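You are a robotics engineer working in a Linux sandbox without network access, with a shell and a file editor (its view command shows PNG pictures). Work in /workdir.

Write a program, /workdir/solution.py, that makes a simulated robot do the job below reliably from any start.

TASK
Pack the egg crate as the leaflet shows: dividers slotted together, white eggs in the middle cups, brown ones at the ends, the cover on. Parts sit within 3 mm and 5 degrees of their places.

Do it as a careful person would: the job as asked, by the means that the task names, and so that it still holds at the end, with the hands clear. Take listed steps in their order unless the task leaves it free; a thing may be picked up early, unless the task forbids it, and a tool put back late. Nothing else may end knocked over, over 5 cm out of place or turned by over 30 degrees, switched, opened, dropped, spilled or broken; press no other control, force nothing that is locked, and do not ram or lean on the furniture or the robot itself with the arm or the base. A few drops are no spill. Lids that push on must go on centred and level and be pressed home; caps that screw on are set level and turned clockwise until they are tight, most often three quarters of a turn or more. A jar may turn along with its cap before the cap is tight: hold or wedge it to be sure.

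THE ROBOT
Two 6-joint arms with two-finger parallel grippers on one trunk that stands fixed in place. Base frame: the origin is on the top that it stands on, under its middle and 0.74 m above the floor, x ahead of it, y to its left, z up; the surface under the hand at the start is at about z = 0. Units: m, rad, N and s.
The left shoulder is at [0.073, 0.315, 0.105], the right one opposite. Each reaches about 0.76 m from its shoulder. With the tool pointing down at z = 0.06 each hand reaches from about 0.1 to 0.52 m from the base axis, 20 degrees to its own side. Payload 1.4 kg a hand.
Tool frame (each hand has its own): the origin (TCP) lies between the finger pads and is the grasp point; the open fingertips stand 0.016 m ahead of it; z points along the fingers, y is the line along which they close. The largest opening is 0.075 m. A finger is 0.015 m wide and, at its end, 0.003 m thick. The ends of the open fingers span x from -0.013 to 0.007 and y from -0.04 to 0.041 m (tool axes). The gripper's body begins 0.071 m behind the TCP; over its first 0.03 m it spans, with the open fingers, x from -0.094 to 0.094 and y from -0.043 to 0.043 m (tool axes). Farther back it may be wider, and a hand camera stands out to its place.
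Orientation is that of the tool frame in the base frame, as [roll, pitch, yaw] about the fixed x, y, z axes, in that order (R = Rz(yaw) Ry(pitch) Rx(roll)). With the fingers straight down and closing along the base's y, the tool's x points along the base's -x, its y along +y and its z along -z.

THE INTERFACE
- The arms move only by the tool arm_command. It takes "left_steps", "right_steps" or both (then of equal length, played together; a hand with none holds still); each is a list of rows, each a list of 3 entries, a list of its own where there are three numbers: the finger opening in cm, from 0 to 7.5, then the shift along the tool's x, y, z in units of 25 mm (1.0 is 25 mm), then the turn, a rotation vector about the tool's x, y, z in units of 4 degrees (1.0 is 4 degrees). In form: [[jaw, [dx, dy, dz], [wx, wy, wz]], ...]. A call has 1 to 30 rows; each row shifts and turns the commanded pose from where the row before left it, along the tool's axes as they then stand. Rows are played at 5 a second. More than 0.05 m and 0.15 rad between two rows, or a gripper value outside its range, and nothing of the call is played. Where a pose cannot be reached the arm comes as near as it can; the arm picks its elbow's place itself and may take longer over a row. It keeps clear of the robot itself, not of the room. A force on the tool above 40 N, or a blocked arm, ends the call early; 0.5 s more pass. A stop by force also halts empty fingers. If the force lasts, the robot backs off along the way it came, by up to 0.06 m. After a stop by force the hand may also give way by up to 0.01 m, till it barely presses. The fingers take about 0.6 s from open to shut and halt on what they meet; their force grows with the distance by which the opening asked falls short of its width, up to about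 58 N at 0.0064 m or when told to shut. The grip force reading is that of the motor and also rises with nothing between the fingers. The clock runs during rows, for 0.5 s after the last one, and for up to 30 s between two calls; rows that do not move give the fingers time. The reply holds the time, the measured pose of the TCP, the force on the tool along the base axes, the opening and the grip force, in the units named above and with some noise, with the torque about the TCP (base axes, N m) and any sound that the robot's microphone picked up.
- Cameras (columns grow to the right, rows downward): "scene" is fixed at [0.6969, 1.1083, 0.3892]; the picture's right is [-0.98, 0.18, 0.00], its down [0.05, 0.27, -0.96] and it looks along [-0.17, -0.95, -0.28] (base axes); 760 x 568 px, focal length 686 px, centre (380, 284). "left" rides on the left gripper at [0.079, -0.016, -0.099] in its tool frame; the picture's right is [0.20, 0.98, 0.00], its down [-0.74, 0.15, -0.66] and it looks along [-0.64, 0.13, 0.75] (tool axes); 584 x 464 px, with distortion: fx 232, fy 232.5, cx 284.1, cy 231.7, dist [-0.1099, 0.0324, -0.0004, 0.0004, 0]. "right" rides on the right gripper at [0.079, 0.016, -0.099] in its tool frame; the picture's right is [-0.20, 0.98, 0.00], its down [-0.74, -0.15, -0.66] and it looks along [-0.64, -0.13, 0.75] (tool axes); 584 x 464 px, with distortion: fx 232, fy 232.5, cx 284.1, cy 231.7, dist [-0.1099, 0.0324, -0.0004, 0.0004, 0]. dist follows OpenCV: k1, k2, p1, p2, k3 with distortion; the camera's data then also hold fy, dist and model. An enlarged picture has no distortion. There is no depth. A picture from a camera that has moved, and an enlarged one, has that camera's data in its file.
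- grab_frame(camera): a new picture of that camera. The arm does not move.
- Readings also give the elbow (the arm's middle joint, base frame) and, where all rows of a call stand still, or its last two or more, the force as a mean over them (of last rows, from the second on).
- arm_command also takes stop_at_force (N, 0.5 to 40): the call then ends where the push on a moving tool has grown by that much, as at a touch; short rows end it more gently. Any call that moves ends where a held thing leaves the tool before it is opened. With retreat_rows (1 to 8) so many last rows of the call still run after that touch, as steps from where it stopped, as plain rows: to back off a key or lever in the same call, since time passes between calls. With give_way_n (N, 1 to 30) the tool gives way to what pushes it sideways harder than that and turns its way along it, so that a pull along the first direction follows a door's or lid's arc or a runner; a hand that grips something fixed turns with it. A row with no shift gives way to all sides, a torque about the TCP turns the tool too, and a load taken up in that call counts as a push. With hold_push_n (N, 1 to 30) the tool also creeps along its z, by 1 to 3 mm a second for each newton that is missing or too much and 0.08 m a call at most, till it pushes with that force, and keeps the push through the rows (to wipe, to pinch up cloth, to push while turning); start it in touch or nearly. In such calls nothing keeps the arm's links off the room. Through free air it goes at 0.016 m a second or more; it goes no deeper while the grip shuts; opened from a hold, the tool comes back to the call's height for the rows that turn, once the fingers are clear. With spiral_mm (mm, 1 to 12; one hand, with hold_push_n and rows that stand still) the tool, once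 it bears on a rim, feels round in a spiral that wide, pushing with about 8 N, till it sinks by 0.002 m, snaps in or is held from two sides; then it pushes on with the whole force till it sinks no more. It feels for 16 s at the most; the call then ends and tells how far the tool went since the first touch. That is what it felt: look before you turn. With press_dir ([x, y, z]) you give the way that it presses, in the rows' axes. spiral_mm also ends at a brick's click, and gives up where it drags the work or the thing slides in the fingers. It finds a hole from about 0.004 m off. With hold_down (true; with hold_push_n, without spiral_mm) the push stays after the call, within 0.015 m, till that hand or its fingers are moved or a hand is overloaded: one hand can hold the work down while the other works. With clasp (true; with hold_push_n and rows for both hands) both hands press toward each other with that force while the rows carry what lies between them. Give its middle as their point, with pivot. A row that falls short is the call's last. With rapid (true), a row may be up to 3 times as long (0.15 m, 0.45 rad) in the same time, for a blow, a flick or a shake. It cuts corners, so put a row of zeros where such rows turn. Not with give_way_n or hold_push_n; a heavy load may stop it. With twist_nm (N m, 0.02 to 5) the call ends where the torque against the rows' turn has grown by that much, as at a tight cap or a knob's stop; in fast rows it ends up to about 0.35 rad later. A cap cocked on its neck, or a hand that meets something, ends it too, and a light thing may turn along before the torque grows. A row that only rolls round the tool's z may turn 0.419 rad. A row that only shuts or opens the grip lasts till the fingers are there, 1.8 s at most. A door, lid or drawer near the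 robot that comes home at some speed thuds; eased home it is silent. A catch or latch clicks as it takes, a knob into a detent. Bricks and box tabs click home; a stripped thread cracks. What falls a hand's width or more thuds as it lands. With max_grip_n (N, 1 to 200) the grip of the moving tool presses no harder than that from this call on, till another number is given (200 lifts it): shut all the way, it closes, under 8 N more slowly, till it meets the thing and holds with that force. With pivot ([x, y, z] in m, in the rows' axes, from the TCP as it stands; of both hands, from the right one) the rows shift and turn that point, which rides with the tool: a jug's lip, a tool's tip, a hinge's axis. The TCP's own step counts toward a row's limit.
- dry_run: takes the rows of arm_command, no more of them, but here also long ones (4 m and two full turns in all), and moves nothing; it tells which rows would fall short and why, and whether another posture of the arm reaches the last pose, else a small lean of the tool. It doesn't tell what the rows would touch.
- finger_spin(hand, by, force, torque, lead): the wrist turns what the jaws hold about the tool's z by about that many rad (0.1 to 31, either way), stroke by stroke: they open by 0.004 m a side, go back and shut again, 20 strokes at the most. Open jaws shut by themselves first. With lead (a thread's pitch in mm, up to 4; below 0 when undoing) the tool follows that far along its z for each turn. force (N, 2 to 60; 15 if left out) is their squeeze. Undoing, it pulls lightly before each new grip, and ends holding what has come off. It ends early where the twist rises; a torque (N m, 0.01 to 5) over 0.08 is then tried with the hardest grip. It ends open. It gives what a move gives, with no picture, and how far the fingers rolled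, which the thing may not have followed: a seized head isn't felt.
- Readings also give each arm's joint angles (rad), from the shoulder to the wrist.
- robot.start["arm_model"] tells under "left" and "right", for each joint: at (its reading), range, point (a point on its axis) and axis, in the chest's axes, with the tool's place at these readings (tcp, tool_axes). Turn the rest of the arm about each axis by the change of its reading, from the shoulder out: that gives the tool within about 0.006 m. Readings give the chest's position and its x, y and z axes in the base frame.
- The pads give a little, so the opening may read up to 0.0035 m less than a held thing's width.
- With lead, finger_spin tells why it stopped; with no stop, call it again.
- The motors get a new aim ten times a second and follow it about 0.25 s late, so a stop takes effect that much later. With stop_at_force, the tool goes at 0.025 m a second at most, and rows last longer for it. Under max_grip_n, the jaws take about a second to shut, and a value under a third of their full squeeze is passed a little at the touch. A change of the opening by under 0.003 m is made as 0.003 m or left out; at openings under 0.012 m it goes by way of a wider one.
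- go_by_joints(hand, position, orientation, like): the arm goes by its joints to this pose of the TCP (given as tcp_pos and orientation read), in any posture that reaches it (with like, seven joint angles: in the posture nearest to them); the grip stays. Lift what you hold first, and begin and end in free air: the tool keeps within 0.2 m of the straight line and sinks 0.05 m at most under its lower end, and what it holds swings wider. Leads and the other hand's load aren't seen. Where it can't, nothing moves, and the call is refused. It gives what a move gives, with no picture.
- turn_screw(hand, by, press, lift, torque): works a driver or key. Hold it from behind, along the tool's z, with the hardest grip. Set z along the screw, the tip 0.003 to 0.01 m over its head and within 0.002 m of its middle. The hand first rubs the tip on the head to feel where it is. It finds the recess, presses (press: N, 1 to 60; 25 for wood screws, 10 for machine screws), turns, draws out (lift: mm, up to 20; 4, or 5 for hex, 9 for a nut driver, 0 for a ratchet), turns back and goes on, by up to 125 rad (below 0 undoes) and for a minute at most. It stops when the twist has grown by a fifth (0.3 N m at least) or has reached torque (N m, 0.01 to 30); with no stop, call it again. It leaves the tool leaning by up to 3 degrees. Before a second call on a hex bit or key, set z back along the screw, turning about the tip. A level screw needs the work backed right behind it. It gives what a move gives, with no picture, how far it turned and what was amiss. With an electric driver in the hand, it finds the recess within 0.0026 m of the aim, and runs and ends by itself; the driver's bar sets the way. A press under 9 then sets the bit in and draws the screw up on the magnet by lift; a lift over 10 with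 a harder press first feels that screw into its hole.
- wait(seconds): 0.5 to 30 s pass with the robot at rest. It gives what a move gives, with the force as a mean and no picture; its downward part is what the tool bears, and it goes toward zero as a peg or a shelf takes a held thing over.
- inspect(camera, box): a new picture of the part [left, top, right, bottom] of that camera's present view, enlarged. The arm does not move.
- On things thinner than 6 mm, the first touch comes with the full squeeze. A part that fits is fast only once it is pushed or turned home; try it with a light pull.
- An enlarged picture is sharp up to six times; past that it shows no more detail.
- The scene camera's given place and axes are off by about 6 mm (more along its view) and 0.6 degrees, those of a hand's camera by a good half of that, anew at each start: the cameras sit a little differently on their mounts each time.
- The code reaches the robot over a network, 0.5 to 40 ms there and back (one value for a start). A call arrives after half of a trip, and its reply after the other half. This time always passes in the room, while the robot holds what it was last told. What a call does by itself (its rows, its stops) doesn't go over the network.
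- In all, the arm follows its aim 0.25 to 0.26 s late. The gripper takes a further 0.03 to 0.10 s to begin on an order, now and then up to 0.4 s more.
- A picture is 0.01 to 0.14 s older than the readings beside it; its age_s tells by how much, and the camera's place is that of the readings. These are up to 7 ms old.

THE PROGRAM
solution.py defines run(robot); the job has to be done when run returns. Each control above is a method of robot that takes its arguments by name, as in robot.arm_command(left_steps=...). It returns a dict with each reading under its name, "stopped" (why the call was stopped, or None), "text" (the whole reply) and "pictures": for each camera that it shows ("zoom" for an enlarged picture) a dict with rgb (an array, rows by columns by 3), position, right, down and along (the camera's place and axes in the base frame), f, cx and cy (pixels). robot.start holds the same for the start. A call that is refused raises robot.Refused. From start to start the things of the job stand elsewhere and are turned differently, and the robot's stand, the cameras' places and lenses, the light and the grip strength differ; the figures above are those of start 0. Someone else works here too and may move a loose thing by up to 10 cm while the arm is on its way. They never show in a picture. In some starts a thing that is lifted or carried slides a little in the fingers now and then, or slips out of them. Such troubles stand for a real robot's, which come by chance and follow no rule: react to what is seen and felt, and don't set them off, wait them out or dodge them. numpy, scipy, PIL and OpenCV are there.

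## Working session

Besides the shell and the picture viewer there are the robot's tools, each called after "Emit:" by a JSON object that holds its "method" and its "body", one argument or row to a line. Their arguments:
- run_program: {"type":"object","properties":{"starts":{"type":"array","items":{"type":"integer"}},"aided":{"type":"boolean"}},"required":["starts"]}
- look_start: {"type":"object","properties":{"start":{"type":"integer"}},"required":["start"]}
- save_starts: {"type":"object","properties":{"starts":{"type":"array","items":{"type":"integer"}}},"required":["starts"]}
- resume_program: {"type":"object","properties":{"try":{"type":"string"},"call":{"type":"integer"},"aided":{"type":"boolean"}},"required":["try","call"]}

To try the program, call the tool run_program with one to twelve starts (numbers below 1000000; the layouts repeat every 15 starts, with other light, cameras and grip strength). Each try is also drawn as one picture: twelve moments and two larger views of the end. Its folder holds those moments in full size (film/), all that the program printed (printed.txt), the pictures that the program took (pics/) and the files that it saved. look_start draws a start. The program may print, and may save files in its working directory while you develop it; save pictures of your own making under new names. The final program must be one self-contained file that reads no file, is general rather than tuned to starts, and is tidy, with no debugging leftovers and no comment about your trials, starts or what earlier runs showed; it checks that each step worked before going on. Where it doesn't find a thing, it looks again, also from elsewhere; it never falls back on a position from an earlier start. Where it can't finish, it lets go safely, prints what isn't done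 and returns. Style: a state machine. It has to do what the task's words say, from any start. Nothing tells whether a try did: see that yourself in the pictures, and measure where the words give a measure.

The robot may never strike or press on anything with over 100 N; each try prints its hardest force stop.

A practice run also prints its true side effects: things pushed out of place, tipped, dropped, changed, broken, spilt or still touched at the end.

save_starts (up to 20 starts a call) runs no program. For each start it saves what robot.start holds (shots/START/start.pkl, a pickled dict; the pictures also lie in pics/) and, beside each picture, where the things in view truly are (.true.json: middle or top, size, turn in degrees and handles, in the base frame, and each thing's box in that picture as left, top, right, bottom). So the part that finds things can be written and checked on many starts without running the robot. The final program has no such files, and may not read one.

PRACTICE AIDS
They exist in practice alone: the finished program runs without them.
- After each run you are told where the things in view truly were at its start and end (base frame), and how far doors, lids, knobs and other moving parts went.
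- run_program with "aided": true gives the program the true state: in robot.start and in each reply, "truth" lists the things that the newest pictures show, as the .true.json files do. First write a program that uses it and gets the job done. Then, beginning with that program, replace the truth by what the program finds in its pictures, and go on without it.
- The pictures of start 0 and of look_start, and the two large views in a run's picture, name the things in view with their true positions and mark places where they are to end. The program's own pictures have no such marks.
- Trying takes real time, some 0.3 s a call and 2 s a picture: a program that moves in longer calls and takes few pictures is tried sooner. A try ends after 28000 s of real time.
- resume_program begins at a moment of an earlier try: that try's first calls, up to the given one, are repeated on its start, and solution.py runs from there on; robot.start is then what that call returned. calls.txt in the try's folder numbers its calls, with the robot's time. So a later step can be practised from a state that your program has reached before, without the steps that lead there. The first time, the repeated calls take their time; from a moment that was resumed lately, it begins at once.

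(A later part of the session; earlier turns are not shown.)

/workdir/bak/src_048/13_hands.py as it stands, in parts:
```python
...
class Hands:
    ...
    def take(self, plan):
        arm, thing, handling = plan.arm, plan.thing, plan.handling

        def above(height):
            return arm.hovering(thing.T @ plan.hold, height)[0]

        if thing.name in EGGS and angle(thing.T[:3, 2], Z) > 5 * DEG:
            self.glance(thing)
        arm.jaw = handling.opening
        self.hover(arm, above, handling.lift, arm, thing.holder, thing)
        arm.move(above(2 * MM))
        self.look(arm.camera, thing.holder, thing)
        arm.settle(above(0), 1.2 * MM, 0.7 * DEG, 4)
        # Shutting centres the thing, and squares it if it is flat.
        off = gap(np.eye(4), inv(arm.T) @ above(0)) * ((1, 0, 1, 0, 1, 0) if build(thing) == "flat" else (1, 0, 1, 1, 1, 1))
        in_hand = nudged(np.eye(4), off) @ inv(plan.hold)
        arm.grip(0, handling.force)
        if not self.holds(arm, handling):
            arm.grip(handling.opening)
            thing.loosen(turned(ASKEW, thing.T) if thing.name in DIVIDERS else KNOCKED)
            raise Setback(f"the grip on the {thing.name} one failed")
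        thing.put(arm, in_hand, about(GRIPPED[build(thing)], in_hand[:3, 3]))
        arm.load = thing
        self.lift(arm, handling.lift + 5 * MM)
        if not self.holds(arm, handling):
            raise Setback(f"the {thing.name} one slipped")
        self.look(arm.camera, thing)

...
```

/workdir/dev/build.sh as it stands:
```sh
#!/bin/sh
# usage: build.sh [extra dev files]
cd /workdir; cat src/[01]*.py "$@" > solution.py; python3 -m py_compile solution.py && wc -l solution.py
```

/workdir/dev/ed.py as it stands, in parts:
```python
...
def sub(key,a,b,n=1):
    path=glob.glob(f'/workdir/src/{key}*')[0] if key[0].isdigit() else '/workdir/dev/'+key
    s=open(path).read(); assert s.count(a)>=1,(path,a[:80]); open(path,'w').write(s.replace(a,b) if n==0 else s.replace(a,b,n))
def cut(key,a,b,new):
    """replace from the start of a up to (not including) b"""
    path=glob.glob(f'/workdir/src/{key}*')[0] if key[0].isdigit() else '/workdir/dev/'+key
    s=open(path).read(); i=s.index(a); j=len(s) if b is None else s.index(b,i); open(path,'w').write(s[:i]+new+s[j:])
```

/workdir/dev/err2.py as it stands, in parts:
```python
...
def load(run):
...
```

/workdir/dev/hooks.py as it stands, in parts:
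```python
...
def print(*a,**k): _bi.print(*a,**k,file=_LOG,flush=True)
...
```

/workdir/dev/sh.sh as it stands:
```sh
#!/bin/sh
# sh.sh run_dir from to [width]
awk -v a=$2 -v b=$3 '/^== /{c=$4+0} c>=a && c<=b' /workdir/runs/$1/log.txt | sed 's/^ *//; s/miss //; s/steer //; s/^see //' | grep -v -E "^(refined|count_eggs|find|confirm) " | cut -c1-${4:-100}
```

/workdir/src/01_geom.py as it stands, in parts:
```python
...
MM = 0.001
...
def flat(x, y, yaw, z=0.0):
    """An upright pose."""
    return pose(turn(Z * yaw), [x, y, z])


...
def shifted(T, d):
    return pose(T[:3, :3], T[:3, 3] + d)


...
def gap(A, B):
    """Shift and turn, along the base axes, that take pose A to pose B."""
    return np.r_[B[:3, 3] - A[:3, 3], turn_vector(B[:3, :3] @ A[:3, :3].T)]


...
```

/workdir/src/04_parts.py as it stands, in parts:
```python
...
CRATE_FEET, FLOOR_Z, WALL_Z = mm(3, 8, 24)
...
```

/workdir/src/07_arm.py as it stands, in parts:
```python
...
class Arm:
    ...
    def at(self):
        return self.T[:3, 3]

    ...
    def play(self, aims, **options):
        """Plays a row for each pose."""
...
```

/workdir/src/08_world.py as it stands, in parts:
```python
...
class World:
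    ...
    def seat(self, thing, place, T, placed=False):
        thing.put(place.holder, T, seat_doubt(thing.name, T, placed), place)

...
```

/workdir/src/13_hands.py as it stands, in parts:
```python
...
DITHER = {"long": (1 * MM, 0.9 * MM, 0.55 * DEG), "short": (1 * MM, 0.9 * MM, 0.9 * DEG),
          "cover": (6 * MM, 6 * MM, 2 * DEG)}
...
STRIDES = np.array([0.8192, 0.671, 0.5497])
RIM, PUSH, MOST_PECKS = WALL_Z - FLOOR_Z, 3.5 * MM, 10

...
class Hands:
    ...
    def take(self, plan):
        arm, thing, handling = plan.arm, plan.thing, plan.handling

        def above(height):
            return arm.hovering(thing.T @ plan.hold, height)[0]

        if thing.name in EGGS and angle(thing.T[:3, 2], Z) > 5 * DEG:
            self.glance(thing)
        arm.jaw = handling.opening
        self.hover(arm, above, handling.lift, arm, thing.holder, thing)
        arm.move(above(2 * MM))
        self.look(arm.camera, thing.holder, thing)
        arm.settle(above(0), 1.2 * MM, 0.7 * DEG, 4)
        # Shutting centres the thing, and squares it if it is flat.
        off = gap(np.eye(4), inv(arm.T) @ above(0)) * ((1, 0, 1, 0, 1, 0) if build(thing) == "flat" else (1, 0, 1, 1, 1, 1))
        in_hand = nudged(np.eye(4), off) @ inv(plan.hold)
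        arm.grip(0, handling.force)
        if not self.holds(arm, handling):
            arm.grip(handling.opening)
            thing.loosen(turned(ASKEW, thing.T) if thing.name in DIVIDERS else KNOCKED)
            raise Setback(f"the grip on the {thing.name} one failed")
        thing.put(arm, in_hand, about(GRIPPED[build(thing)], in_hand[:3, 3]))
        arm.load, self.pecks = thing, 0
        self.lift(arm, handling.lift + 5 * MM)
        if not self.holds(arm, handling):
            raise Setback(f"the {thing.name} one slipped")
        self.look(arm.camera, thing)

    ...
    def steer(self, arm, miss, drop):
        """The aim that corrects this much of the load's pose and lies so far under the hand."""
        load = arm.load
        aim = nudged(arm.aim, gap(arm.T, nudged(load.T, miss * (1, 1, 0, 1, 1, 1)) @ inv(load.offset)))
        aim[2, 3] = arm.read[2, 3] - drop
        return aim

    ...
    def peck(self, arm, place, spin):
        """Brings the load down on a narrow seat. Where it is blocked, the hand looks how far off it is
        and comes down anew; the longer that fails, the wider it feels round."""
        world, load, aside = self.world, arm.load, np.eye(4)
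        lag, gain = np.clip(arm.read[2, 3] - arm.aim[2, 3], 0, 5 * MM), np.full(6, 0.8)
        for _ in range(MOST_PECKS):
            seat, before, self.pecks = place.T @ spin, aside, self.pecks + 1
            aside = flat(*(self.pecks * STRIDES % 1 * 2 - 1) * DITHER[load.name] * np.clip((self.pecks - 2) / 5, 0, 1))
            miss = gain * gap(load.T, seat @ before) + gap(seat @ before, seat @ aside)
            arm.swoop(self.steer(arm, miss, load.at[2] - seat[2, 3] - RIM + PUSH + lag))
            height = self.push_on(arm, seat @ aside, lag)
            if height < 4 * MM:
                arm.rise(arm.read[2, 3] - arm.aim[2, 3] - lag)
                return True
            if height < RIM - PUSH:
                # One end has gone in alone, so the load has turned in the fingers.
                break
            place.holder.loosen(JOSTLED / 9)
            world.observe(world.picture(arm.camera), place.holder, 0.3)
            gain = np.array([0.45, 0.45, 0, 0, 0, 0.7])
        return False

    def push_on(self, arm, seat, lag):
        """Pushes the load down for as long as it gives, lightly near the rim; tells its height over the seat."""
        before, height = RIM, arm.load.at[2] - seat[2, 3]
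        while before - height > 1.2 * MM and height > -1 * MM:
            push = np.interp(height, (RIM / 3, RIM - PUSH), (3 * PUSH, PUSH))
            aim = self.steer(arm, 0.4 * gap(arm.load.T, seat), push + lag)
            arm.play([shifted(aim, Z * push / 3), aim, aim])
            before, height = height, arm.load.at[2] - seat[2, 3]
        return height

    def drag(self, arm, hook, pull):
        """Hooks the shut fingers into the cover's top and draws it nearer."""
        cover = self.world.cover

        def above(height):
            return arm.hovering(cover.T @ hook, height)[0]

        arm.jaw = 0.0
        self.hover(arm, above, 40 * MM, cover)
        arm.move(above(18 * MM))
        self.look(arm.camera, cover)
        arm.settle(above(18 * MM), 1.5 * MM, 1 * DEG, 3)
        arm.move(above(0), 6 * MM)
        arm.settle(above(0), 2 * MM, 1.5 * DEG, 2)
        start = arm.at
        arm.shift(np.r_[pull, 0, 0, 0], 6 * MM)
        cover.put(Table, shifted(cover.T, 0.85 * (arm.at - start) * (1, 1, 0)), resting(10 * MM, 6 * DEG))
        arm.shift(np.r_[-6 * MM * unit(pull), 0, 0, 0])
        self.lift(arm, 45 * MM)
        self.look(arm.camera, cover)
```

```bash
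cd /workdir && sh dev/sh.sh 053_start37 99 200 140 | grep -v -E "^v[0-9]+ (left|right) (left|right|rack|short)" | cut -c1-140
```

```text
== put call 99 cpu 28
v35 left crate: s0.91 n518 (-0.6 -2.5 0.4 | -0.21 0.16 -0.23)
HELD short est-true [-0.22 -0.72 -1.87] yaw -0.5 tilt 0/0.4
v36 scene crate: s0.84 n501 (0.1 0.3 0.1 | 0.02 0.02 -0.03)
v36 scene short: s0.77 n166 (-0.7 0.3 1.6 | -0.09 0.07 0.08)
HELD short est-true [ 0.1   0.24 -0.21] yaw -0.2 tilt 0/0.2
v38 left crate: s0.89 n494 (0.0 -0.1 -0.2 | 0.07 -0.03 0.03)
HELD short est-true [ 0.05  0.03 -0.16] yaw -0.1 tilt 1/0.5
PECK short radial in seat [-0.82 -0.57  0.  ] hold x -10.8 q [-0.24  0.54  1.1   1.05 -0.2   0.65]
 (0.9 -1.1 30.8 | 0.25 -0.28 -0.10) ends -1.2 -1.0 dq -3 -1 8 -8 5 -2 F -0.2 drop 20.0
v39 left crate: s0.88 n473 (0.0 0.4 -0.1 | 0.02 0.03 0.04)
steer* (-0.9 -0.4 15.9 | -0.26 0.17 -0.22) ends -0.7 -0.2 dq -2 5 12 -12 3 -4 F 0.3 drop 5.1 -0.0 | 0.00 0.00
 (-1.1 0.5 14.5 | -0.26 0.34 0.15) ends 0.6 0.3 dq -0 6 4 -3 3 2 F 0.3 drop 5.2
v40 left crate: s0.91 n479 (0.1 0.5 -0.2 | 0.01 0.01 0.04)
 (-0.8 0.3 13.6 | -0.23 0.30 0.21) ends 0.5 0.0 dq -1 8 3 -1 2 3 F 0.4 drop 2.8
v41 left crate: s0.90 n482 (-0.1 -0.5 0.2 | 0.00 0.01 0.02)
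 (-0.3 0.0 15.3 | -0.06 0.02 -0.26) ends -0.3 0.3 dq 0 3 14 -13 3 -2 F 0.8 drop 4.5
v42 left crate: s0.91 n488 (-0.2 0.2 0.0 | 0.01 -0.01 -0.02)
 (0.4 0.3 15.1 | -0.05 -0.02 -0.01) ends 0.2 0.3 dq -1 5 9 -10 2 2 F -0.1 drop 4.3
v43 left crate: s0.90 n477 (-0.0 -0.3 -0.1 | -0.02 -0.01 -0.04)
 (0.4 -1.1 16.1 | -0.08 0.22 0.00) ends -1.1 -1.1 dq -4 9 7 -10 6 -7 F 2.1 drop 5.3
v44 left crate: s0.89 n472 (-0.0 0.1 -0.1 | 0.00 0.02 0.04)
 (0.1 -0.7 16.3 | -0.19 0.40 -0.16) ends -0.9 -0.5 dq -2 11 4 -4 5 -1 F 2.6 drop 5.5
v45 left crate: s0.90 n477 (-0.1 -0.0 0.1 | -0.01 0.01 -0.04)
 (0.8 -0.3 15.9 | -0.03 0.28 0.56) ends 0.3 -0.9 dq -5 7 9 -10 7 -5 F 2.6 drop 5.0
v46 left crate: s0.90 n479 (0.2 0.1 0.2 | 0.01 0.03 0.03)
 (0.3 0.5 15.2 | 0.04 0.08 -0.06) ends 0.4 0.6 dq -3 5 9 -11 5 -1 F 0.4 drop 4.4
v47 left crate: s0.88 n467 (0.1 -0.0 -0.2 | 0.02 -0.02 -0.00)
 (0.3 -1.2 16.0 | -0.10 0.10 0.60) ends -0.6 -1.9 dq -4 6 10 -12 4 -6 F 2.4 drop 5.2
v48 left crate: s0.90 n486 (-0.1 -0.1 0.1 | -0.01 -0.02 0.02)
Setback: the short one doesn't go in.
== recover call 133 cpu 34
== choose call 134 cpu 34
== put call 134 cpu 34
v49 left crate: s0.92 n520 (0.4 1.3 0.4 | -0.03 -0.06 0.20)
HELD short est-true [-0.28 -0.25  0.33] yaw -0.0 tilt 1/0.6
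v50 scene crate: s0.84 n499 (-0.1 -0.5 0.1 | 0.04 0.02 -0.19)
v50 scene short: s0.73 n157 (-0.1 0.2 -0.0 | 0.02 0.01 0.17)
HELD short est-true [-0.24 -0.04  0.28] yaw 0.1 tilt 1/0.7
v52 left crate: s0.89 n478 (-0.5 -1.4 -0.5 | -0.02 0.05 -0.18)
HELD short est-true [-0.37 -0.19 -0.63] yaw -0.0 tilt 1/0.5
PECK short radial in seat [-0.82 -0.58  0.  ] hold x -10.9 q [-0.24  0.52  1.12  1.04 -0.2   0.64]
 (-0.2 -1.6 35.4 | -0.33 0.51 -0.05) ends -1.6 -1.6 dq -1 1 10 -9 1 0 F 0.2 drop 25.8
v53 left crate: s0.89 n472 (0.1 -0.1 -0.1 | -0.02 -0.01 -0.05)
 (-0.5 -0.9 16.0 | -0.03 0.16 -0.59) ends -1.5 -0.3 dq -3 5 17 -19 2 2 F 2.7 drop 6.4
v54 left crate: s0.90 n477 (-0.2 -0.2 -0.2 | 0.00 0.02 -0.08)
 (0.7 -1.5 16.3 | -0.10 0.48 -0.10) ends -1.6 -1.4 dq -3 9 12 -14 5 -5 F 5.0 drop 6.7
v55 left crate: s0.91 n487 (0.2 0.5 -0.1 | 0.02 0.00 0.06)
 (-0.1 1.5 16.0 | 0.11 0.24 -0.35) ends 1.2 1.9 dq -1 6 17 -19 4 5 F 4.0 drop 6.4
v56 left crate: s0.92 n482 (-0.2 -0.4 0.3 | 0.00 0.02 -0.02)
 (-0.5 -1.6 16.3 | -0.31 0.43 0.40) ends -1.2 -2.1 dq -2 7 16 -15 0 2 F 1.0 drop 6.7
v57 left crate: s0.89 n472 (0.0 0.2 0.1 | -0.01 -0.01 0.02)
 (-1.0 -0.5 16.2 | -0.29 0.45 -0.52) ends -1.1 0.0 dq -0 9 12 -11 1 3 F 3.4 drop 6.6
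v58 left crate: s0.92 n491 (-0.0 -0.2 -0.1 | 0.00 -0.01 -0.02)
 (-0.8 0.7 16.1 | -0.13 0.42 0.20) ends 0.9 0.5 dq -1 8 14 -15 4 -3 F 3.7 drop 6.5
v59 left crate: s0.90 n475 (-0.0 0.2 -0.1 | -0.00 -0.00 0.00)
 (1.2 -0.7 16.1 | -0.28 0.37 -0.17) ends -0.9 -0.5 dq -1 9 12 -13 0 -1 F 3.3 drop 6.5
v60 left crate: s0.90 n473 (0.1 -0.1 0.0 | 0.02 -0.00 -0.01)
 (0.9 -1.7 16.2 | -0.23 0.47 0.65) ends -1.0 -2.4 dq -4 8 14 -15 3 -5 F 3.7 drop 6.6
v61 left crate: s0.91 n488 (-0.1 0.2 -0.1 | -0.01 0.00 0.04)
 (-0.5 1.3 15.9 | 0.04 0.28 -0.20) ends 1.1 1.5 dq -1 3 21 -20 5 -2 F 2.6 drop 6.3
v62 left crate: s0.92 n489 (0.1 0.4 0.1 | 0.03 0.01 0.06)
Setback: the short one doesn't go in.
== recover call 164 cpu 41
== choose call 165 cpu 41
== put call 165 cpu 41
v63 left crate: s0.91 n514 (0.0 0.1 0.5 | -0.04 -0.06 0.05)
HELD short est-true [ 0.6  -0.36 -0.16] yaw 0.4 tilt 1/0.7
v64 scene crate: s0.83 n492 (-0.3 -0.4 -0.2 | 0.03 0.01 -0.01)
v64 scene short: s0.69 n151 (-0.2 0.0 -0.1 | -0.12 0.49 0.10)
HELD short est-true [ 0.59 -0.27 -0.23] yaw 0.4 tilt 1/1.0
v66 left crate: s0.91 n497 (-0.1 -0.5 -0.2 | 0.04 -0.01 -0.08)
HELD short est-true [ 0.55 -0.38 -0.32] yaw -0.4 tilt 1/0.6
PECK short radial in seat [-0.82 -0.58  0.  ] hold x -10.9 q [-0.24  0.51  1.14  1.02 -0.2   0.65]
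 (0.1 -0.3 33.7 | -0.19 0.63 -0.43) ends -0.8 0.1 dq -3 2 1 -2 4 -3 F 0.3 drop 22.1
v67 left crate: s0.88 n466 (-0.1 0.1 -0.1 | 0.02 0.01 0.04)
 (-0.4 -0.8 16.0 | -0.15 0.07 -0.03) ends -0.8 -0.7 dq -1 5 9 -13 1 -3 F 1.3 drop 4.4
v68 left crate: s0.88 n466 (-0.0 -0.4 0.0 | -0.03 0.02 -0.05)
 (-1.6 0.3 15.3 | -0.17 0.42 -0.74) ends -0.5 1.1 dq -2 7 4 -5 5 -2 F 1.7 drop 3.8
v69 left crate: s0.89 n466 (-0.0 0.2 0.1 | 0.01 -0.03 0.01)
 (0.5 -0.8 15.2 | -0.11 0.54 0.44) ends -0.4 -1.3 dq -5 8 2 -3 7 -1 F 0.9 drop 3.7
v70 left crate: s0.89 n475 (0.1 -0.1 -0.0 | -0.01 0.02 -0.01)
 (-0.1 -0.2 16.1 | -0.14 0.28 -0.82) ends -1.1 0.6 dq -1 5 9 -11 4 -4 F 1.8 drop 4.6
v71 left crate: s0.90 n482 (-0.2 0.0 -0.1 | 0.02 0.01 -0.00)
 (0.4 0.3 16.0 | -0.03 0.21 0.55) ends 0.9 -0.3 dq -3 4 12 -14 5 -3 F 2.1 drop 4.5
v72 left crate: s0.91 n479 (0.2 -0.1 -0.2 | -0.01 -0.01 -0.02)
 (-0.8 -0.8 16.1 | -0.11 0.40 -0.38) ends -1.2 -0.4 dq -4 4 11 -10 6 -4 F 2.5 drop 4.6
v73 left crate: s0.89 n468 (-0.2 0.3 -0.0 | 0.04 0.03 0.04)
 (-0.3 -0.6 15.5 | -0.10 0.25 0.46) ends -0.1 -1.1 dq -3 4 9 -12 5 -6 F 2.4 drop 4.0
 (0.3 0.2 14.5 | -0.21 0.43 -0.02) ends 0.2 0.2 dq -3 5 4 -3 4 -2 F 0.4 drop 4.5
v74 left crate: s0.91 n485 (-0.1 -0.2 0.2 | -0.01 -0.00 0.01)
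 (0.7 0.3 13.7 | -0.11 0.33 -0.06) ends 0.3 0.4 dq -3 7 4 -3 5 -1 F 0.2 drop 2.2
v75 left crate: s0.90 n483 (0.0 0.3 0.1 | -0.00 0.01 0.02)
 (0.4 0.2 16.0 | -0.08 0.25 0.73) ends 1.0 -0.6 dq -3 6 9 -10 5 -3 F 1.4 drop 4.5
 (0.4 0.5 14.7 | -0.03 0.02 -0.17) ends 0.4 0.7 dq -1 5 5 -8 4 -3 F 0.1 drop 4.5
v76 left crate: s0.91 n486 (0.2 -0.3 0.0 | 0.02 -0.04 0.00)
Setback: the short one doesn't go in.
== recover call 197 cpu 48
== choose call 198 cpu 48
== put call 198 cpu 48
v77 left crate: s0.94 n524 (-0.2 -0.0 0.2 | -0.04 -0.04 0.02)
HELD short est-true [-0.29 -0.27  0.16] yaw -0.1 tilt 1/0.8
v78 scene crate: s0.85 n508 (-0.3 -0.9 -0.4 | -0.01 0.02 -0.03)
v78 scene short: s0.73 n158 (-0.0 0.1 0.1 | 0.03 -0.09 0.18)
HELD short est-true [-0.27 -0.19  0.33] yaw 0.0 tilt 1/0.7
v80 left crate: s0.90 n486 (-0.1 -0.1 -0.1 | 0.01 -0.00 -0.04)
HELD short est-true [ 0.16 -0.46 -0.18] yaw 0.1 tilt 1/0.7
PECK short radial in seat [-0.82 -0.57  0.  ] hold x -10.9 q [-0.24  0.51  1.14  1.02 -0.19  0.64]
 (-0.6 -0.7 34.8 | -0.39 0.65 0.12) ends -0.6 -0.9 dq 0 -0 14 -15 1 -1 F 0.2 drop 25.7
v81 left crate: s0.91 n479 (0.1 0.2 -0.0 | -0.02 0.02 0.04)
 (0.1 -0.6 16.2 | -0.30 0.41 -0.80) ends -1.5 0.3 dq -3 10 13 -17 2 -3 F 3.2 drop 7.2
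v82 left crate: s0.90 n475 (0.1 0.0 0.1 | 0.02 0.00 -0.01)
 (-1.2 -0.7 15.3 | -0.18 0.60 0.47) ends -0.2 -1.2 dq -3 7 14 -14 4 2 F 3.0 drop 6.2
v83 left crate: s0.90 n473 (-0.0 -0.1 -0.3 | -0.01 0.01 -0.00)
 (-1.0 -0.8 16.1 | -0.08 0.36 -0.59) ends -1.4 -0.2 dq -2 5 20 -21 3 2 F 3.7 drop 7.0
 (-0.0 0.6 13.4 | -0.10 0.58 -0.01) ends 0.6 0.6 dq -2 4 11 -10 6 -4 F 0.1 drop 6.9
 (0.5 0.9 10.0 | -0.11 0.60 0.28) ends 1.2 0.6 dq -3 10 -2 1 7 -1 F 0.8 drop 9.4
 (0.8 0.6 3.7 | -0.16 -0.09 0.17) ends 0.8 0.4 dq -0 4 6 -6 2 -3 F 0.2 drop 13.9
 (0.5 0.8 -0.7 | -0.26 0.03 0.09) ends 0.9 0.7 dq 1 13 19 -25 1 -4 F 5.4 drop 13.9
grip (0.012,) -> 12.2 0.2
v84 left crate: s0.93 n517 (-0.0 0.1 0.7 | -0.02 -0.04 0.07)
short TRUE d[ 2.71  2.62 -0.11] tilt 0 (est 0.1)
Not done: brown, brown, white, white, brown, brown, cover not in place.
```

```bash
cd /workdir && cat > dev/pk3.py <<'E'
import sys,glob,re
import numpy as np
for r in sys.argv[1:]:
  for d in sorted(glob.glob(f'/workdir/runs/{int(r):03d}_start*')):
    out=[]
    for l in open(d+'/log.txt'):
        m=re.match(r' *PECK (\w+)',l)
        if m: out.append('\n  '+d[-2:]+m[1][0]); n=0
        m=re.match(r' *steer(.) \((.*?) \| (.*?)\) ends.* F (\S+) drop (\S+)',l)
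        if m:
            z=float(m[2].split()[2]); n+=1
            if n<9: out.append(f'{z:.1f}/{m[4]}>{float(m[5]):.0f}')
    print(' '.join(out),end='')
E
python3 dev/pk3.py 52 53; sed -n '/def swoop/,/^    def [a-r,t-z]/p' src/07_arm.py
```

```text
  31l 24.8/-0.4>14 13.5/0.2>6 10.1/0.2>9 3.3/-0.5>9 0.2/3.8>9 
  31s 32.6/-0.9>22 13.4/-0.2>6 10.8/-0.1>9 4.0/0.7>9 0.3/5.3>9 
  31s 31.6/-0.3>22 15.9/3.8>6 12.4/0.2>10 5.6/0.8>10 0.7/3.3>10
  33l 22.5/0.1>10 15.3/-0.3>3 13.4/-0.3>4 9.7/0.1>7 4.3/0.5>7 0.4/2.1>7 
  33s 34.6/0.2>25 13.4/1.2>7 9.4/-0.1>10 1.1/0.5>10 
  33s 34.2/0.2>24 12.6/0.2>6 8.1/0.7>9 1.6/0.3>9 -0.1/4.5>9
  34l 25.0/-0.5>14 14.6/3.3>4 14.4/2.8>4 14.0/-0.6>5 11.6/0.0>9 6.0/2.4>9 4.6/2.3>9 4.1/3.4>-7 
  34l 23.9/1.0>13 18.8/2.7>8 13.2/-0.6>5 11.8/1.4>8 10.9/4.0>-0 12.1/0.6>8 10.8/3.7>8 10.4/2.2>-0 
  34l 23.2/-0.1>13 13.2/-0.3>5 10.4/0.2>9 7.4/4.0>9 7.1/3.9>-4 12.5/0.0>5 8.8/-0.7>9 7.4/5.5>-3 
  34l 25.5/0.4>15 12.9/0.4>5 10.6/1.2>9 10.1/4.8>-1 13.3/1.0>5 10.9/2.2>9 9.6/5.7>-1 13.2/0.7>5 
  34l 24.7/0.5>14 13.4/0.1>5 11.3/-0.4>8 10.2/5.8>-1 14.1/0.7>5 11.5/-0.2>8 10.2/4.9>-1 14.1/-0.3>5
  36l 25.2/-0.2>14 15.9/2.6>5 13.5/0.3>5 11.3/1.6>9 5.7/-0.2>9 0.2/0.8>9 
  36s 31.7/0.2>22 12.8/0.1>7 9.0/0.2>10 2.0/0.7>10 -0.5/5.7>10 
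  36s 31.7/0.9>21 16.4/3.0>6 13.6/0.6>5 11.3/0.4>9 4.9/0.4>9 4.5/3.9>-6 13.4/-0.9>5 10.0/-0.6>9
  38l 23.6/-0.4>13 16.3/2.3>5 16.2/4.6>5 12.9/-0.3>5 8.7/-0.5>9 0.9/0.2>9 -0.5/4.6>9 
  38s 33.0/0.7>22 16.5/4.5>5 11.8/0.0>8 4.2/0.7>8 0.2/4.5>8 
  38s 32.3/0.0>22 12.8/0.0>5 8.5/0.4>9 0.4/0.8>9
  39l 24.2/0.2>14 12.8/0.6>6 9.2/-0.1>10 1.7/0.6>10 0.4/3.6>10 
  39s 30.5/0.6>20 13.2/0.2>6 9.7/0.6>9 3.2/-0.4>9 -0.2/4.9>9 
  39s 32.9/-0.2>23 12.8/0.3>6 9.3/0.3>10 1.1/0.4>10 -0.1/5.1>10
  40l 24.4/0.4>14 16.2/6.5>6 16.2/3.6>6 13.3/0.9>6 9.9/1.1>9 3.4/0.0>9 0.5/3.2>9 
  40s 34.3/0.5>25 13.1/-0.3>7 9.3/0.3>10 1.9/0.0>10 0.1/4.2>10 
  40s 29.8/-1.2>17 11.0/0.8>7 3.7/0.4>7 0.1/2.2>7
  41l 24.3/0.6>14 12.3/0.4>9 5.0/1.2>9 0.1/3.5>9 
  41l 24.6/0.1>15 11.7/0.2>10 3.9/0.8>10 -0.6/3.8>10 
  41s 32.1/0.2>21 16.3/4.8>6 15.9/4.9>5 12.0/0.3>9 5.2/0.5>9 0.2/5.2>9 
  41s 31.6/-0.2>21 13.2/0.5>5 8.5/0.4>9 1.6/0.4>9 -0.1/4.3>9
  32l 23.4/-0.1>13 16.1/1.6>6 16.7/3.2>6 12.4/-0.9>6 10.1/0.0>8 4.7/0.9>12 -0.5/5.3>12 
  32s 34.9/1.0>25 12.2/0.4>6 8.5/0.3>10 1.4/0.6>13 -0.1/8.0>13 
  32s 32.1/0.7>21 11.9/-0.6>6 9.1/1.2>8 2.5/-0.1>12 -0.7/4.8>12
  33l 25.3/1.1>15 10.6/0.1>8 5.6/0.2>13 0.9/5.1>13 
  33s 35.3/0.6>25 12.0/0.7>6 8.5/0.1>10 1.3/0.4>13 
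  33s 32.3/-0.2>23 16.0/2.9>7 10.5/-0.1>9 3.7/-0.2>14 0.1/5.7>14
  34l 25.0/-0.1>14 16.2/3.3>6 13.1/0.3>6 10.8/0.6>7 6.1/0.1>12 0.7/4.5>12 
  34s 32.1/0.4>21 15.9/2.7>5 15.7/2.1>5 13.5/0.5>5 11.4/0.4>6 7.9/0.1>9 1.0/-0.1>12 -0.4/8.3>12 
  34s 32.0/1.4>22 12.7/0.4>6 9.6/0.7>9 4.9/0.5>13 -0.2/3.7>13
  37l 24.5/0.5>15 15.9/3.0>6 15.6/1.4>6 11.9/-0.5>7 7.4/-0.6>12 0.5/1.8>14 
  37s 33.0/1.0>24 10.4/-0.5>10 4.0/0.3>14 -0.2/5.1>14 
  37s 30.8/-0.2>20 15.9/0.3>5 14.5/0.3>5 13.6/0.4>3 15.3/0.8>4 15.1/-0.1>4 16.1/2.1>5 16.3/2.6>6 
  37s 35.4/0.2>26 16.0/2.7>6 16.3/5.0>7 16.0/4.0>6 16.3/1.0>7 16.2/3.4>7 16.1/3.7>6 16.1/3.3>6 
  37s 33.7/0.3>22 16.0/1.3>4 15.3/1.7>4 15.2/0.9>4 16.1/1.8>5 16.0/2.1>4 16.1/2.5>5 15.5/2.4>4 
  37s 34.8/0.2>26 16.2/3.2>7 15.3/3.0>6 16.1/3.7>7 13.4/0.1>7 10.0/0.8>9 3.7/0.2>14 -0.7/5.4>14
  41l 24.2/-0.2>14 11.6/0.0>6 6.8/-0.1>11 0.4/3.4>13 
  41s 30.6/0.1>20 16.1/3.0>5 12.9/0.8>5 9.2/0.5>8 1.4/1.5>12 -0.5/10.5>12 
  41s 32.4/-0.6>23 11.1/-0.6>8 5.1/-0.2>13 -0.1/6.0>13
  43l 25.8/0.2>16 16.1/6.2>6 16.1/3.3>6 12.0/-0.5>6 7.5/-0.3>11 -0.2/3.6>13 
  43s 31.5/-0.5>21 15.6/3.5>5 16.0/5.0>6 13.3/0.6>6 9.9/-1.0>8 3.8/1.1>12 0.0/6.4>12 
  43s 32.8/0.5>23 12.7/1.6>6 
  43s 32.4/-0.1>22 13.7/0.7>6 10.2/0.6>8 3.7/-0.1>13 -0.0/4.3>13
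  44l 25.1/0.0>15 11.7/0.1>7 5.9/0.0>12 0.3/4.8>13 
  44s 31.3/0.3>20 16.2/4.9>5 15.7/1.6>4 13.7/0.6>4 11.9/0.6>5 9.1/0.2>8 4.0/0.6>11 0.2/5.2>11 
  44s 30.3/0.4>20 13.3/0.8>6 10.3/0.0>8 5.2/0.1>13 -0.2/4.9>13    def swoop(self, aim):
        """Lifts the hand and comes down on an aim, in a way that takes up the joints' play alike each time."""
        postures = [inverse_kinematics(shifted(aim, Z * height * MM), self.side) + share * SWING for height, share in SWOOP]
        self.play(forward_kinematics(np.array(postures), self.side)[0])

    def grip(self, width, force=200):
```

```bash
cd /workdir && cat src/07_arm.py
```

```text
# ---------------------------------------------------------------- the arms

ROW_SHIFT, ROW_TURN = 25 * MM, 4 * DEG
JOINT_DOUBT = np.diag((np.array([0.8, 0.7, 0.8, 2.3, 1.3, 1.3]) * DEG) ** 2)
POSTURE_DOUBT = spread(1.5 * MM, 0.4 * DEG)
PLAY = spread(0.3 * MM, 0.1 * DEG)
# A swoop's rows: the height over its end, and the share of a swing of the joints that hardly moves the hand.
SWOOP = ((24, 0), (29, 1), (29, 1), (28, 0), (21, 0), (14, 0), (9, 0), (5, 0), (2, 0), (0, 0), (0, 0))
SWING = np.array([1, 0, -1, 1, -1, 1]) * 0.02


class Setback(Exception):
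    """A step didn't work; the job looks at how things stand and tries again."""


def key_width(width):
    return round(width / (0.5 * MM)) * 0.5 * MM


def distance_between(A, B):
    d = gap(A, B)
    return math.hypot(np.linalg.norm(d[:3]), 0.25 * np.linalg.norm(d[3:]))


def eased(count):
    """Shares of a way for so many rows, slow at both ends."""
    speed = np.minimum(np.minimum(np.arange(count) + 0.5, count - np.arange(count) - 0.5), 2.0)
    return np.cumsum(speed) / speed.sum()


class HandCamera:
    """The camera on a gripper. Its mount is found from where the fingers show."""

    def __init__(self, arm, chart, picture):
        self.arm, self.name, self.whole = arm, arm.name, View(picture)
        self.given = inv(arm.read) @ self.whole.T
        self.mount = chart.add(self.given, spread(mm(3.5, 2.5, 4), 0.35 * DEG))
        self.estimates = [self.mount, *arm.estimates]

    @property
    def T(self):
        return self.arm.T @ self.mount.value

    def took(self, view):
        self.arm.read = view.T @ inv(self.given)
        self.arm.drift()
        view.camera, view.T = self, self.T
        return view


class Arm:
    """One arm: `aim` is the pose commanded, `read` the pose read and `T` the true pose as far as it is known.
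    `refused` are true poses that it couldn't get to."""
    known = True

    def __init__(self, robot, chart, name):
        self.robot, self.chart, self.name, self.side = robot, chart, name, SIDES[name]
        self.take(robot.start)
        self.aim = self.home = self.last_seen = self.read
        self.jaw, self.load = WIDEST, None
        self.trail, self.halted, self.refused = [self.aim], False, []
        self.stand = chart.add(pose(turn(Y * STAND_TILT), shoulder(self.side)), spread(2 * MM, np.array([0.3, 0.6, 0.1]) * DEG))
        self.offsets = chart.add(np.zeros(6), JOINT_DOUBT)
        self.varying = chart.add(np.eye(4), POSTURE_DOUBT)
        self.estimates = [self.stand, self.offsets, self.varying]
        self.camera = HandCamera(self, chart, robot.start["pictures"][name])

    def take(self, reply):
        R = Rotation.from_euler("xyz", reply[f"{self.name}_orientation"]).as_matrix()
        self.read = pose(R, reply[f"{self.name}_tcp_pos"])
        self.width, self.squeeze = reply[f"{self.name}_grip_width"], reply[f"{self.name}_grasp_force"]
        self.force = np.array(reply[f"{self.name}_ft_force"])

    def true_for(self, read):
        q = inverse_kinematics(read, self.side)
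        T = self.stand.value @ pose(p=-shoulder(self.side)) @ self.rejointed(read, q, q + self.offsets.value + sag(q))
        T[..., :3, :3] = self.varying.value[:3, :3] @ T[..., :3, :3]
        T[..., :3, 3] += self.varying.value[:3, 3]
        return T

    def solve(self, true):
        """For true tool poses: the poses on a level stand, their joint angles, and the readings of those joints."""
        T = np.array(true)
        T[..., :3, :3] = self.varying.value[:3, :3].T @ T[..., :3, :3]
        T[..., :3, 3] -= self.varying.value[:3, 3]
        T = pose(p=shoulder(self.side)) @ inv(self.stand.value) @ T
        q = inverse_kinematics(T, self.side)
        return T, q, q - self.offsets.value - sag(q - self.offsets.value)

    def rejointed(self, T, old, new):
        return forward_kinematics(new, self.side)[0] @ np.linalg.inv(forward_kinematics(old, self.side)[0]) @ T

    def read_for(self, true):
        return self.rejointed(*self.solve(true))

    @property
    def T(self):
        return self.true_for(self.read)

    @property
    def at(self):
        return self.T[:3, 3]

    def joints(self, true):
        """The joint readings for true tool poses; a straight elbow stays so."""
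        _, q, readings = self.solve(true)
        return np.where(q[..., 2:3] > 0, readings, q)

    def hovering(self, tools, height, pivot=None):
        """True tool poses raised by a height, and leaned outward about the pivot as far as the joints need it."""
        def strained(T):
            q = self.joints(T)
            return (slack(q) < 0.05) | (q[:, 2] < STRETCHED)

        tools = pose(p=Z * height) @ tools.reshape(-1, 4, 4)
        pivots = tools[:, :3, 3] if pivot is None else np.tile(pivot + Z * height, (len(tools), 1))
        return leaned(tools, pivots, self.side, strained, np.arange(1.5 * DEG, height * 0.25 * DEG / MM, 1.5 * DEG))

    def drift(self):
        """The part of the hand's error that goes with the posture is forgotten as the arm moves on."""
        way = distance_between(self.last_seen, self.read)
        if way > 0.3 * MM:
            share = math.exp(-0.5 * (way / 0.22) ** 2)
            self.varying.value = between(np.eye(4), self.varying.value, share)
            self.chart.fade(self.varying, share, (1 - share ** 2) * POSTURE_DOUBT + PLAY)
            self.last_seen = self.read

    def loosen(self, doubt):
        self.chart.fade(self.varying, 1, doubt)

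    def body(self):
        return Body(hand_shape(key_width(self.width), self.side), self.T)

    def bodies(self, spacing=0.0, tool=None):
        """The hand and the limbs, as they stand or for another true pose of the tool."""
        tool = self.T if tool is None else tool
        corners = forward_kinematics(self.joints(tool), self.side)[1]
        return [Body(self.body().shape, tool), *(limb(a, b, LIMB_RADIUS + spacing) for a, b in zip(corners, corners[1:]))]

    # ---- moving

    def playable(self, aims):
        """These aims within the joints' limits, rounded as the robot rounds its steps, and with more rows
        where the elbow is nearly straight."""
        def strained(T):
            q = inverse_kinematics(T, self.side)
            return (q[:, 2] < 0.1) | (q[:, 3] > JOINT_HIGH[3] - 0.01)

        aims = np.array(aims)
        path = np.array([self.aim, *leaned(aims, aims[:, :3, 3], self.side, strained, np.arange(1, 30) * 0.5 * DEG)])
        elbow, rows = np.maximum(inverse_kinematics(path, self.side)[:, 2], JOINT_LOW[2]), [self.aim]
        for a, b, stretch in zip(path, path[1:], np.diff(1 / elbow)):
            count = math.ceil(max(abs(stretch) / 0.12, distance_between(a, b) / (36 * MM), 1))
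            for k in range(count):
                step = inv(rows[-1]) @ between(a, b, (k + 1) / count)
                rows.append(rows[-1] @ pose(turn(turn_vector(step[:3, :3]).round(4)), step[:3, 3].round(4)))
        return rows[1:] + rows[-1:] * (4 if elbow[-4:].min() < STRETCHED else 0)

    def rows(self, aims):
        """The arguments of a call that leads through these aims."""
        steps = [inv(a) @ b for a, b in zip([self.aim, *aims], aims)]
        return {f"{self.name}_steps": [[self.jaw * 100, (step[:3, 3] / ROW_SHIFT).tolist(),
                                        (turn_vector(step[:3, :3]) / ROW_TURN).tolist()] for step in steps]}

    def barred(self, aims):
        """Asks the robot whether it would halt on this way, to keep clear of itself."""
        return "would meet" in self.robot.dry_run(**self.rows(aims[::-(len(aims) // 30 + 1)][::-1]))["text"]

    def play(self, aims, **options):
        """Plays a row for each pose."""
        aims = self.playable(aims)
        for first in range(0, len(aims), 30):
            some = aims[first:first + 30]
            reply = self.robot.arm_command(**self.rows(some), **options)
            self.take(reply)
            reached = int(np.argmin([distance_between(aim, self.read) for aim in some]))
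            self.aim, self.trail = some[-1], (self.trail + some[:reached + 1])[-40:]
            if reply["stopped"] or "out of reach" in reply["text"] or distance_between(self.aim, self.read) > 40 * MM:
                self.aim, self.halted = self.read, "left the tool" not in (reply["stopped"] or "")
                self.refused += [self.true_for(aims[-1])] * self.halted
                raise Setback(f"the {self.name} arm stopped: {reply['stopped'] or 'it fell short'}")

    def back_off(self):
        """Goes back a little along the way it came if something has halted it; tells whether it did."""
        way = [self.aim]
        while self.halted and self.trail and len(way) < 5:
            aim = self.trail.pop()
            if min(distance_between(aim, passed) for passed in way) > 12 * MM:
                way.append(aim)
        self.halted = False
        if len(way) > 1:
            self.play(way[1:] + way[-1:])
        return len(way) > 1

    def shift(self, d, pace=20 * MM):
        """Shifts and turns the hand along a straight line, by the base axes."""
        way = max(np.linalg.norm(d[:3]) / pace, np.linalg.norm(d[3:]) / min(4 * pace, 0.12))
        count = math.ceil(way) + (2 if way > 1 else 0)
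        start = self.aim
        self.play([nudged(start, d * share) for share in eased(max(count, 1))] + [nudged(start, d)])

    def rise(self, height, pace=20 * MM):
        self.shift(np.r_[0, 0, height, 0, 0, 0], pace)

    def move(self, goal, pace=20 * MM):
        self.shift(gap(self.read, self.read_for(goal)), pace)

    def settle(self, goal, shift=0.8 * MM, tilt=0.4 * DEG, tries=5):
        """Works against friction and sag until the hand is at the goal; tells whether it got there."""
        for attempt in range(tries + 1):
            miss = gap(self.read, self.read_for(goal))
            if np.linalg.norm(miss[:3]) < shift and np.linalg.norm(miss[3:]) < tilt:
                return True
            if attempt == tries or np.linalg.norm(gap(self.read, self.aim)[:3]) > 15 * MM:
                return False
            self.shift(miss)

    def swoop(self, aim):
        """Lifts the hand and comes down on an aim, in a way that takes up the joints' play alike each time."""
        postures = [inverse_kinematics(shifted(aim, Z * height * MM), self.side) + share * SWING for height, share in SWOOP]
        self.play(forward_kinematics(np.array(postures), self.side)[0])

    def grip(self, width, force=200):
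        self.jaw = width
        self.play([self.aim], max_grip_n=force)

    # ---- keeping clear

    def clearance(self, tools, width, bodies, load=None, cap=35 * MM, table=True):
        """For each true tool pose, how far the hand, the arm and these points of a load stay from the bodies."""
        points = hand_points(key_width(width), self.side)
        points = points if load is None else np.vstack([points, load])
        points = points @ tools[:, :3, :3].swapaxes(1, 2) + tools[:, None, :3, 3]
        corners = forward_kinematics(self.joints(tools), self.side)[1]
        arm = np.concatenate([corners[:, 1:], *(corners[:, 2:3] * k + corners[:, 3:4] * (1 - k) for k in (0.25, 0.5, 0.75))], 1)
        result = np.full(len(tools), cap)
        if table:
            result = np.minimum(np.minimum(points[..., 2].min(1), arm[..., 2].min(1) - LIMB_RADIUS), cap)
        for body in bodies:
            result = np.minimum(result, body.distance(points, cap).min(1))
            result = np.minimum(result, body.distance(arm, cap + LIMB_RADIUS).min(1) - LIMB_RADIUS)
        return result

    def load_points(self):
        if self.load is not None:
            points = self.load.shape.points
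            return apply(self.load.offset, points[::len(points) // 250 + 1])

    def routes(self, start, goal):
        """Lists of postures that lead from one to the other, the short ones first."""
        def raised(q):
            T = forward_kinematics(q, self.side)[0]
            lifted = [inverse_kinematics(shifted(T, Z * h), self.side) for h in mm(25, 50, 90)]
            return lifted + [q + (0, -up, fold, pitch, 0, 0) for up, fold, pitch in
                             ((0.15, 0, 0), (0.3, 0, 0), (0.3, 0.2, 0.2), (0.55, 0.2, 0), (0.8, 0.6, 0), (1.0, 0.5, -0.3))]

        def usable(postures):
            return [[]] + [[q] for q in postures if slack(q) > 0.02 and outreach(q) > LEAST_OUTREACH]

        routes = [[start, *a, *b, goal] for a in usable(raised(start)) for b in usable(raised(goal))]
        routes += [[start, *a, goal] for a in usable(raised((start + goal) / 2))[1:]]
        routes += [[start, *a, *b, goal] for a, b in zip(*(usable(q + DRAWS[k::8] * 0.35 - (0, 0.3, 0, 0, 0, 0))
                                                           for k, q in enumerate((start, goal))))]
        return sorted(routes, key=lambda route: np.linalg.norm(np.diff(route, axis=0) * (1, 1.3, 1, 0.5, 0.4, 0.3), axis=1).sum())

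    def travel(self, goal, bodies, margin=30 * MM, pace=32 * MM):
        """Goes to a true pose along a way that keeps clear of the bodies; tells whether there is one."""
        start, end = inverse_kinematics(self.read, self.side), self.joints(goal)
        if min(slack(start) + 0.2, slack(end)) < 0:
            return False
        barred = 0
        for route in self.routes(start, end):
            postures = np.vstack([start, *(np.linspace(a, b, math.ceil(np.abs(b - a).max() / 0.025) + 2)[1:]
                                           for a, b in zip(route, route[1:]))])
            tools = forward_kinematics(postures, self.side)[0]
            turns = np.linalg.norm(turn_vector(tools[1:, :3, :3] @ tools[:-1, :3, :3].swapaxes(1, 2)), axis=1)
            way = np.r_[0, np.cumsum(np.maximum(np.linalg.norm(np.diff(tools[:, :3, 3], axis=0), axis=1), 0.3 * turns))]
            room = self.clearance(self.true_for(tools), max(self.width, self.jaw), bodies, self.load_points())
            need = np.minimum(room[0] + 0.2 * way, room[-1] + 0.2 * (way[-1] - way)) - 2 * MM
            if (room >= np.minimum(need, margin)).all():
                stops = eased(math.ceil(way[-1] / pace) + 2) * way[-1]
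                aims = forward_kinematics(np.column_stack([np.interp(stops, way, q) for q in postures.T]), self.side)[0]
                lag = gap(self.read, self.aim)
                aims = [nudged(aim, lag * max(0, 0.75 - k / 4)) for k, aim in enumerate(aims)] + [aims[-1]]
                if not self.barred(aims):
                    self.play(aims)
                    return True
                barred += 1
                if barred > 5:
                    break
        return False
```

```bash
cd /workdir && python3 - <<'E'
exec(open('/workdir/dev/ed.py').read())
sub('13','''        for _ in range(MOST_PECKS):
            seat, before, self.pecks = place.T @ spin, aside, self.pecks + 1
            aside = flat(*(self.pecks * STRIDES % 1 * 2 - 1) * DITHER[load.name] * np.clip((self.pecks - 2) / 5, 0, 1))''',
'''        idle = arm.force[2]
        for width in PECKS:
            seat, before, self.pecks = place.T @ spin, aside, self.pecks + 1
            aside = flat(*(self.pecks * STRIDES % 1 * 2 - 1) * DITHER[load.name] * width)''')
sub('13','height = self.push_on(arm, seat @ aside, lag)','height = self.push_on(arm, seat @ aside, lag, idle)')
cut('13','    def push_on(','    def drag(','''    def push_on(self, arm, seat, lag, idle):
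        """Pushes the load down, lightly near the rim, until it stops and bears; tells its height over the seat.
        While the force stays near its idle reading, it is the joints' friction that holds the hand back."""
        before, height, extras = RIM, arm.load.at[2] - seat[2, 3], 0
        while height > -1 * MM:
            if before - height < 1.2 * MM:
                if arm.force[2] - idle > BEARING or extras == 2:
                    break
                extras += 1
            push = np.interp(height, (RIM / 3, RIM - PUSH), (3 * PUSH, PUSH)) + extras * 1.5 * MM
            aim = self.steer(arm, 0.4 * gap(arm.load.T, seat), push + lag)
            arm.play([shifted(aim, Z * push / 3), aim, aim])
            before, height = height, arm.load.at[2] - seat[2, 3]
        return height

''')
sub('13','RIM, PUSH, MOST_PECKS = WALL_Z - FLOOR_Z, 3.5 * MM, 10','''PECKS = (0, 0, 0.2, 0.4, 0.6, 0.8, 1, 0.5, 1, 1)
RIM, PUSH, BEARING = WALL_Z - FLOOR_Z, 3.5 * MM, 1.8''')
sub('13','arm.load, self.pecks = thing, 0','arm.load = thing')
E
cat dev/ed.py; grep -n "def push_on" -A22 src/13_hands.py | tail -8; sh dev/build.sh dev/hooks.py dev/job.py
```

```text
import glob
def sub(key,a,b,n=1):
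    path=glob.glob(f'/workdir/src/{key}*')[0] if key[0].isdigit() else '/workdir/dev/'+key
    s=open(path).read(); assert s.count(a)>=1,(path,a[:80]); open(path,'w').write(s.replace(a,b) if n==0 else s.replace(a,b,n))
def cut(key,a,b,new):
    """replace from the start of a up to (not including) b"""
    path=glob.glob(f'/workdir/src/{key}*')[0] if key[0].isdigit() else '/workdir/dev/'+key
    s=open(path).read(); i=s.index(a); j=len(s) if b is None else s.index(b,i); open(path,'w').write(s[:i]+new+s[j:])
244-    def drag(self, arm, hook, pull):
245-        """Hooks the shut fingers into the cover's top and draws it nearer."""
246-        cover = self.world.cover
247-
248-        def above(height):
249-            return arm.hovering(cover.T @ hook, height)[0]
250-
251-        arm.jaw = 0.0
2615 solution.py
```

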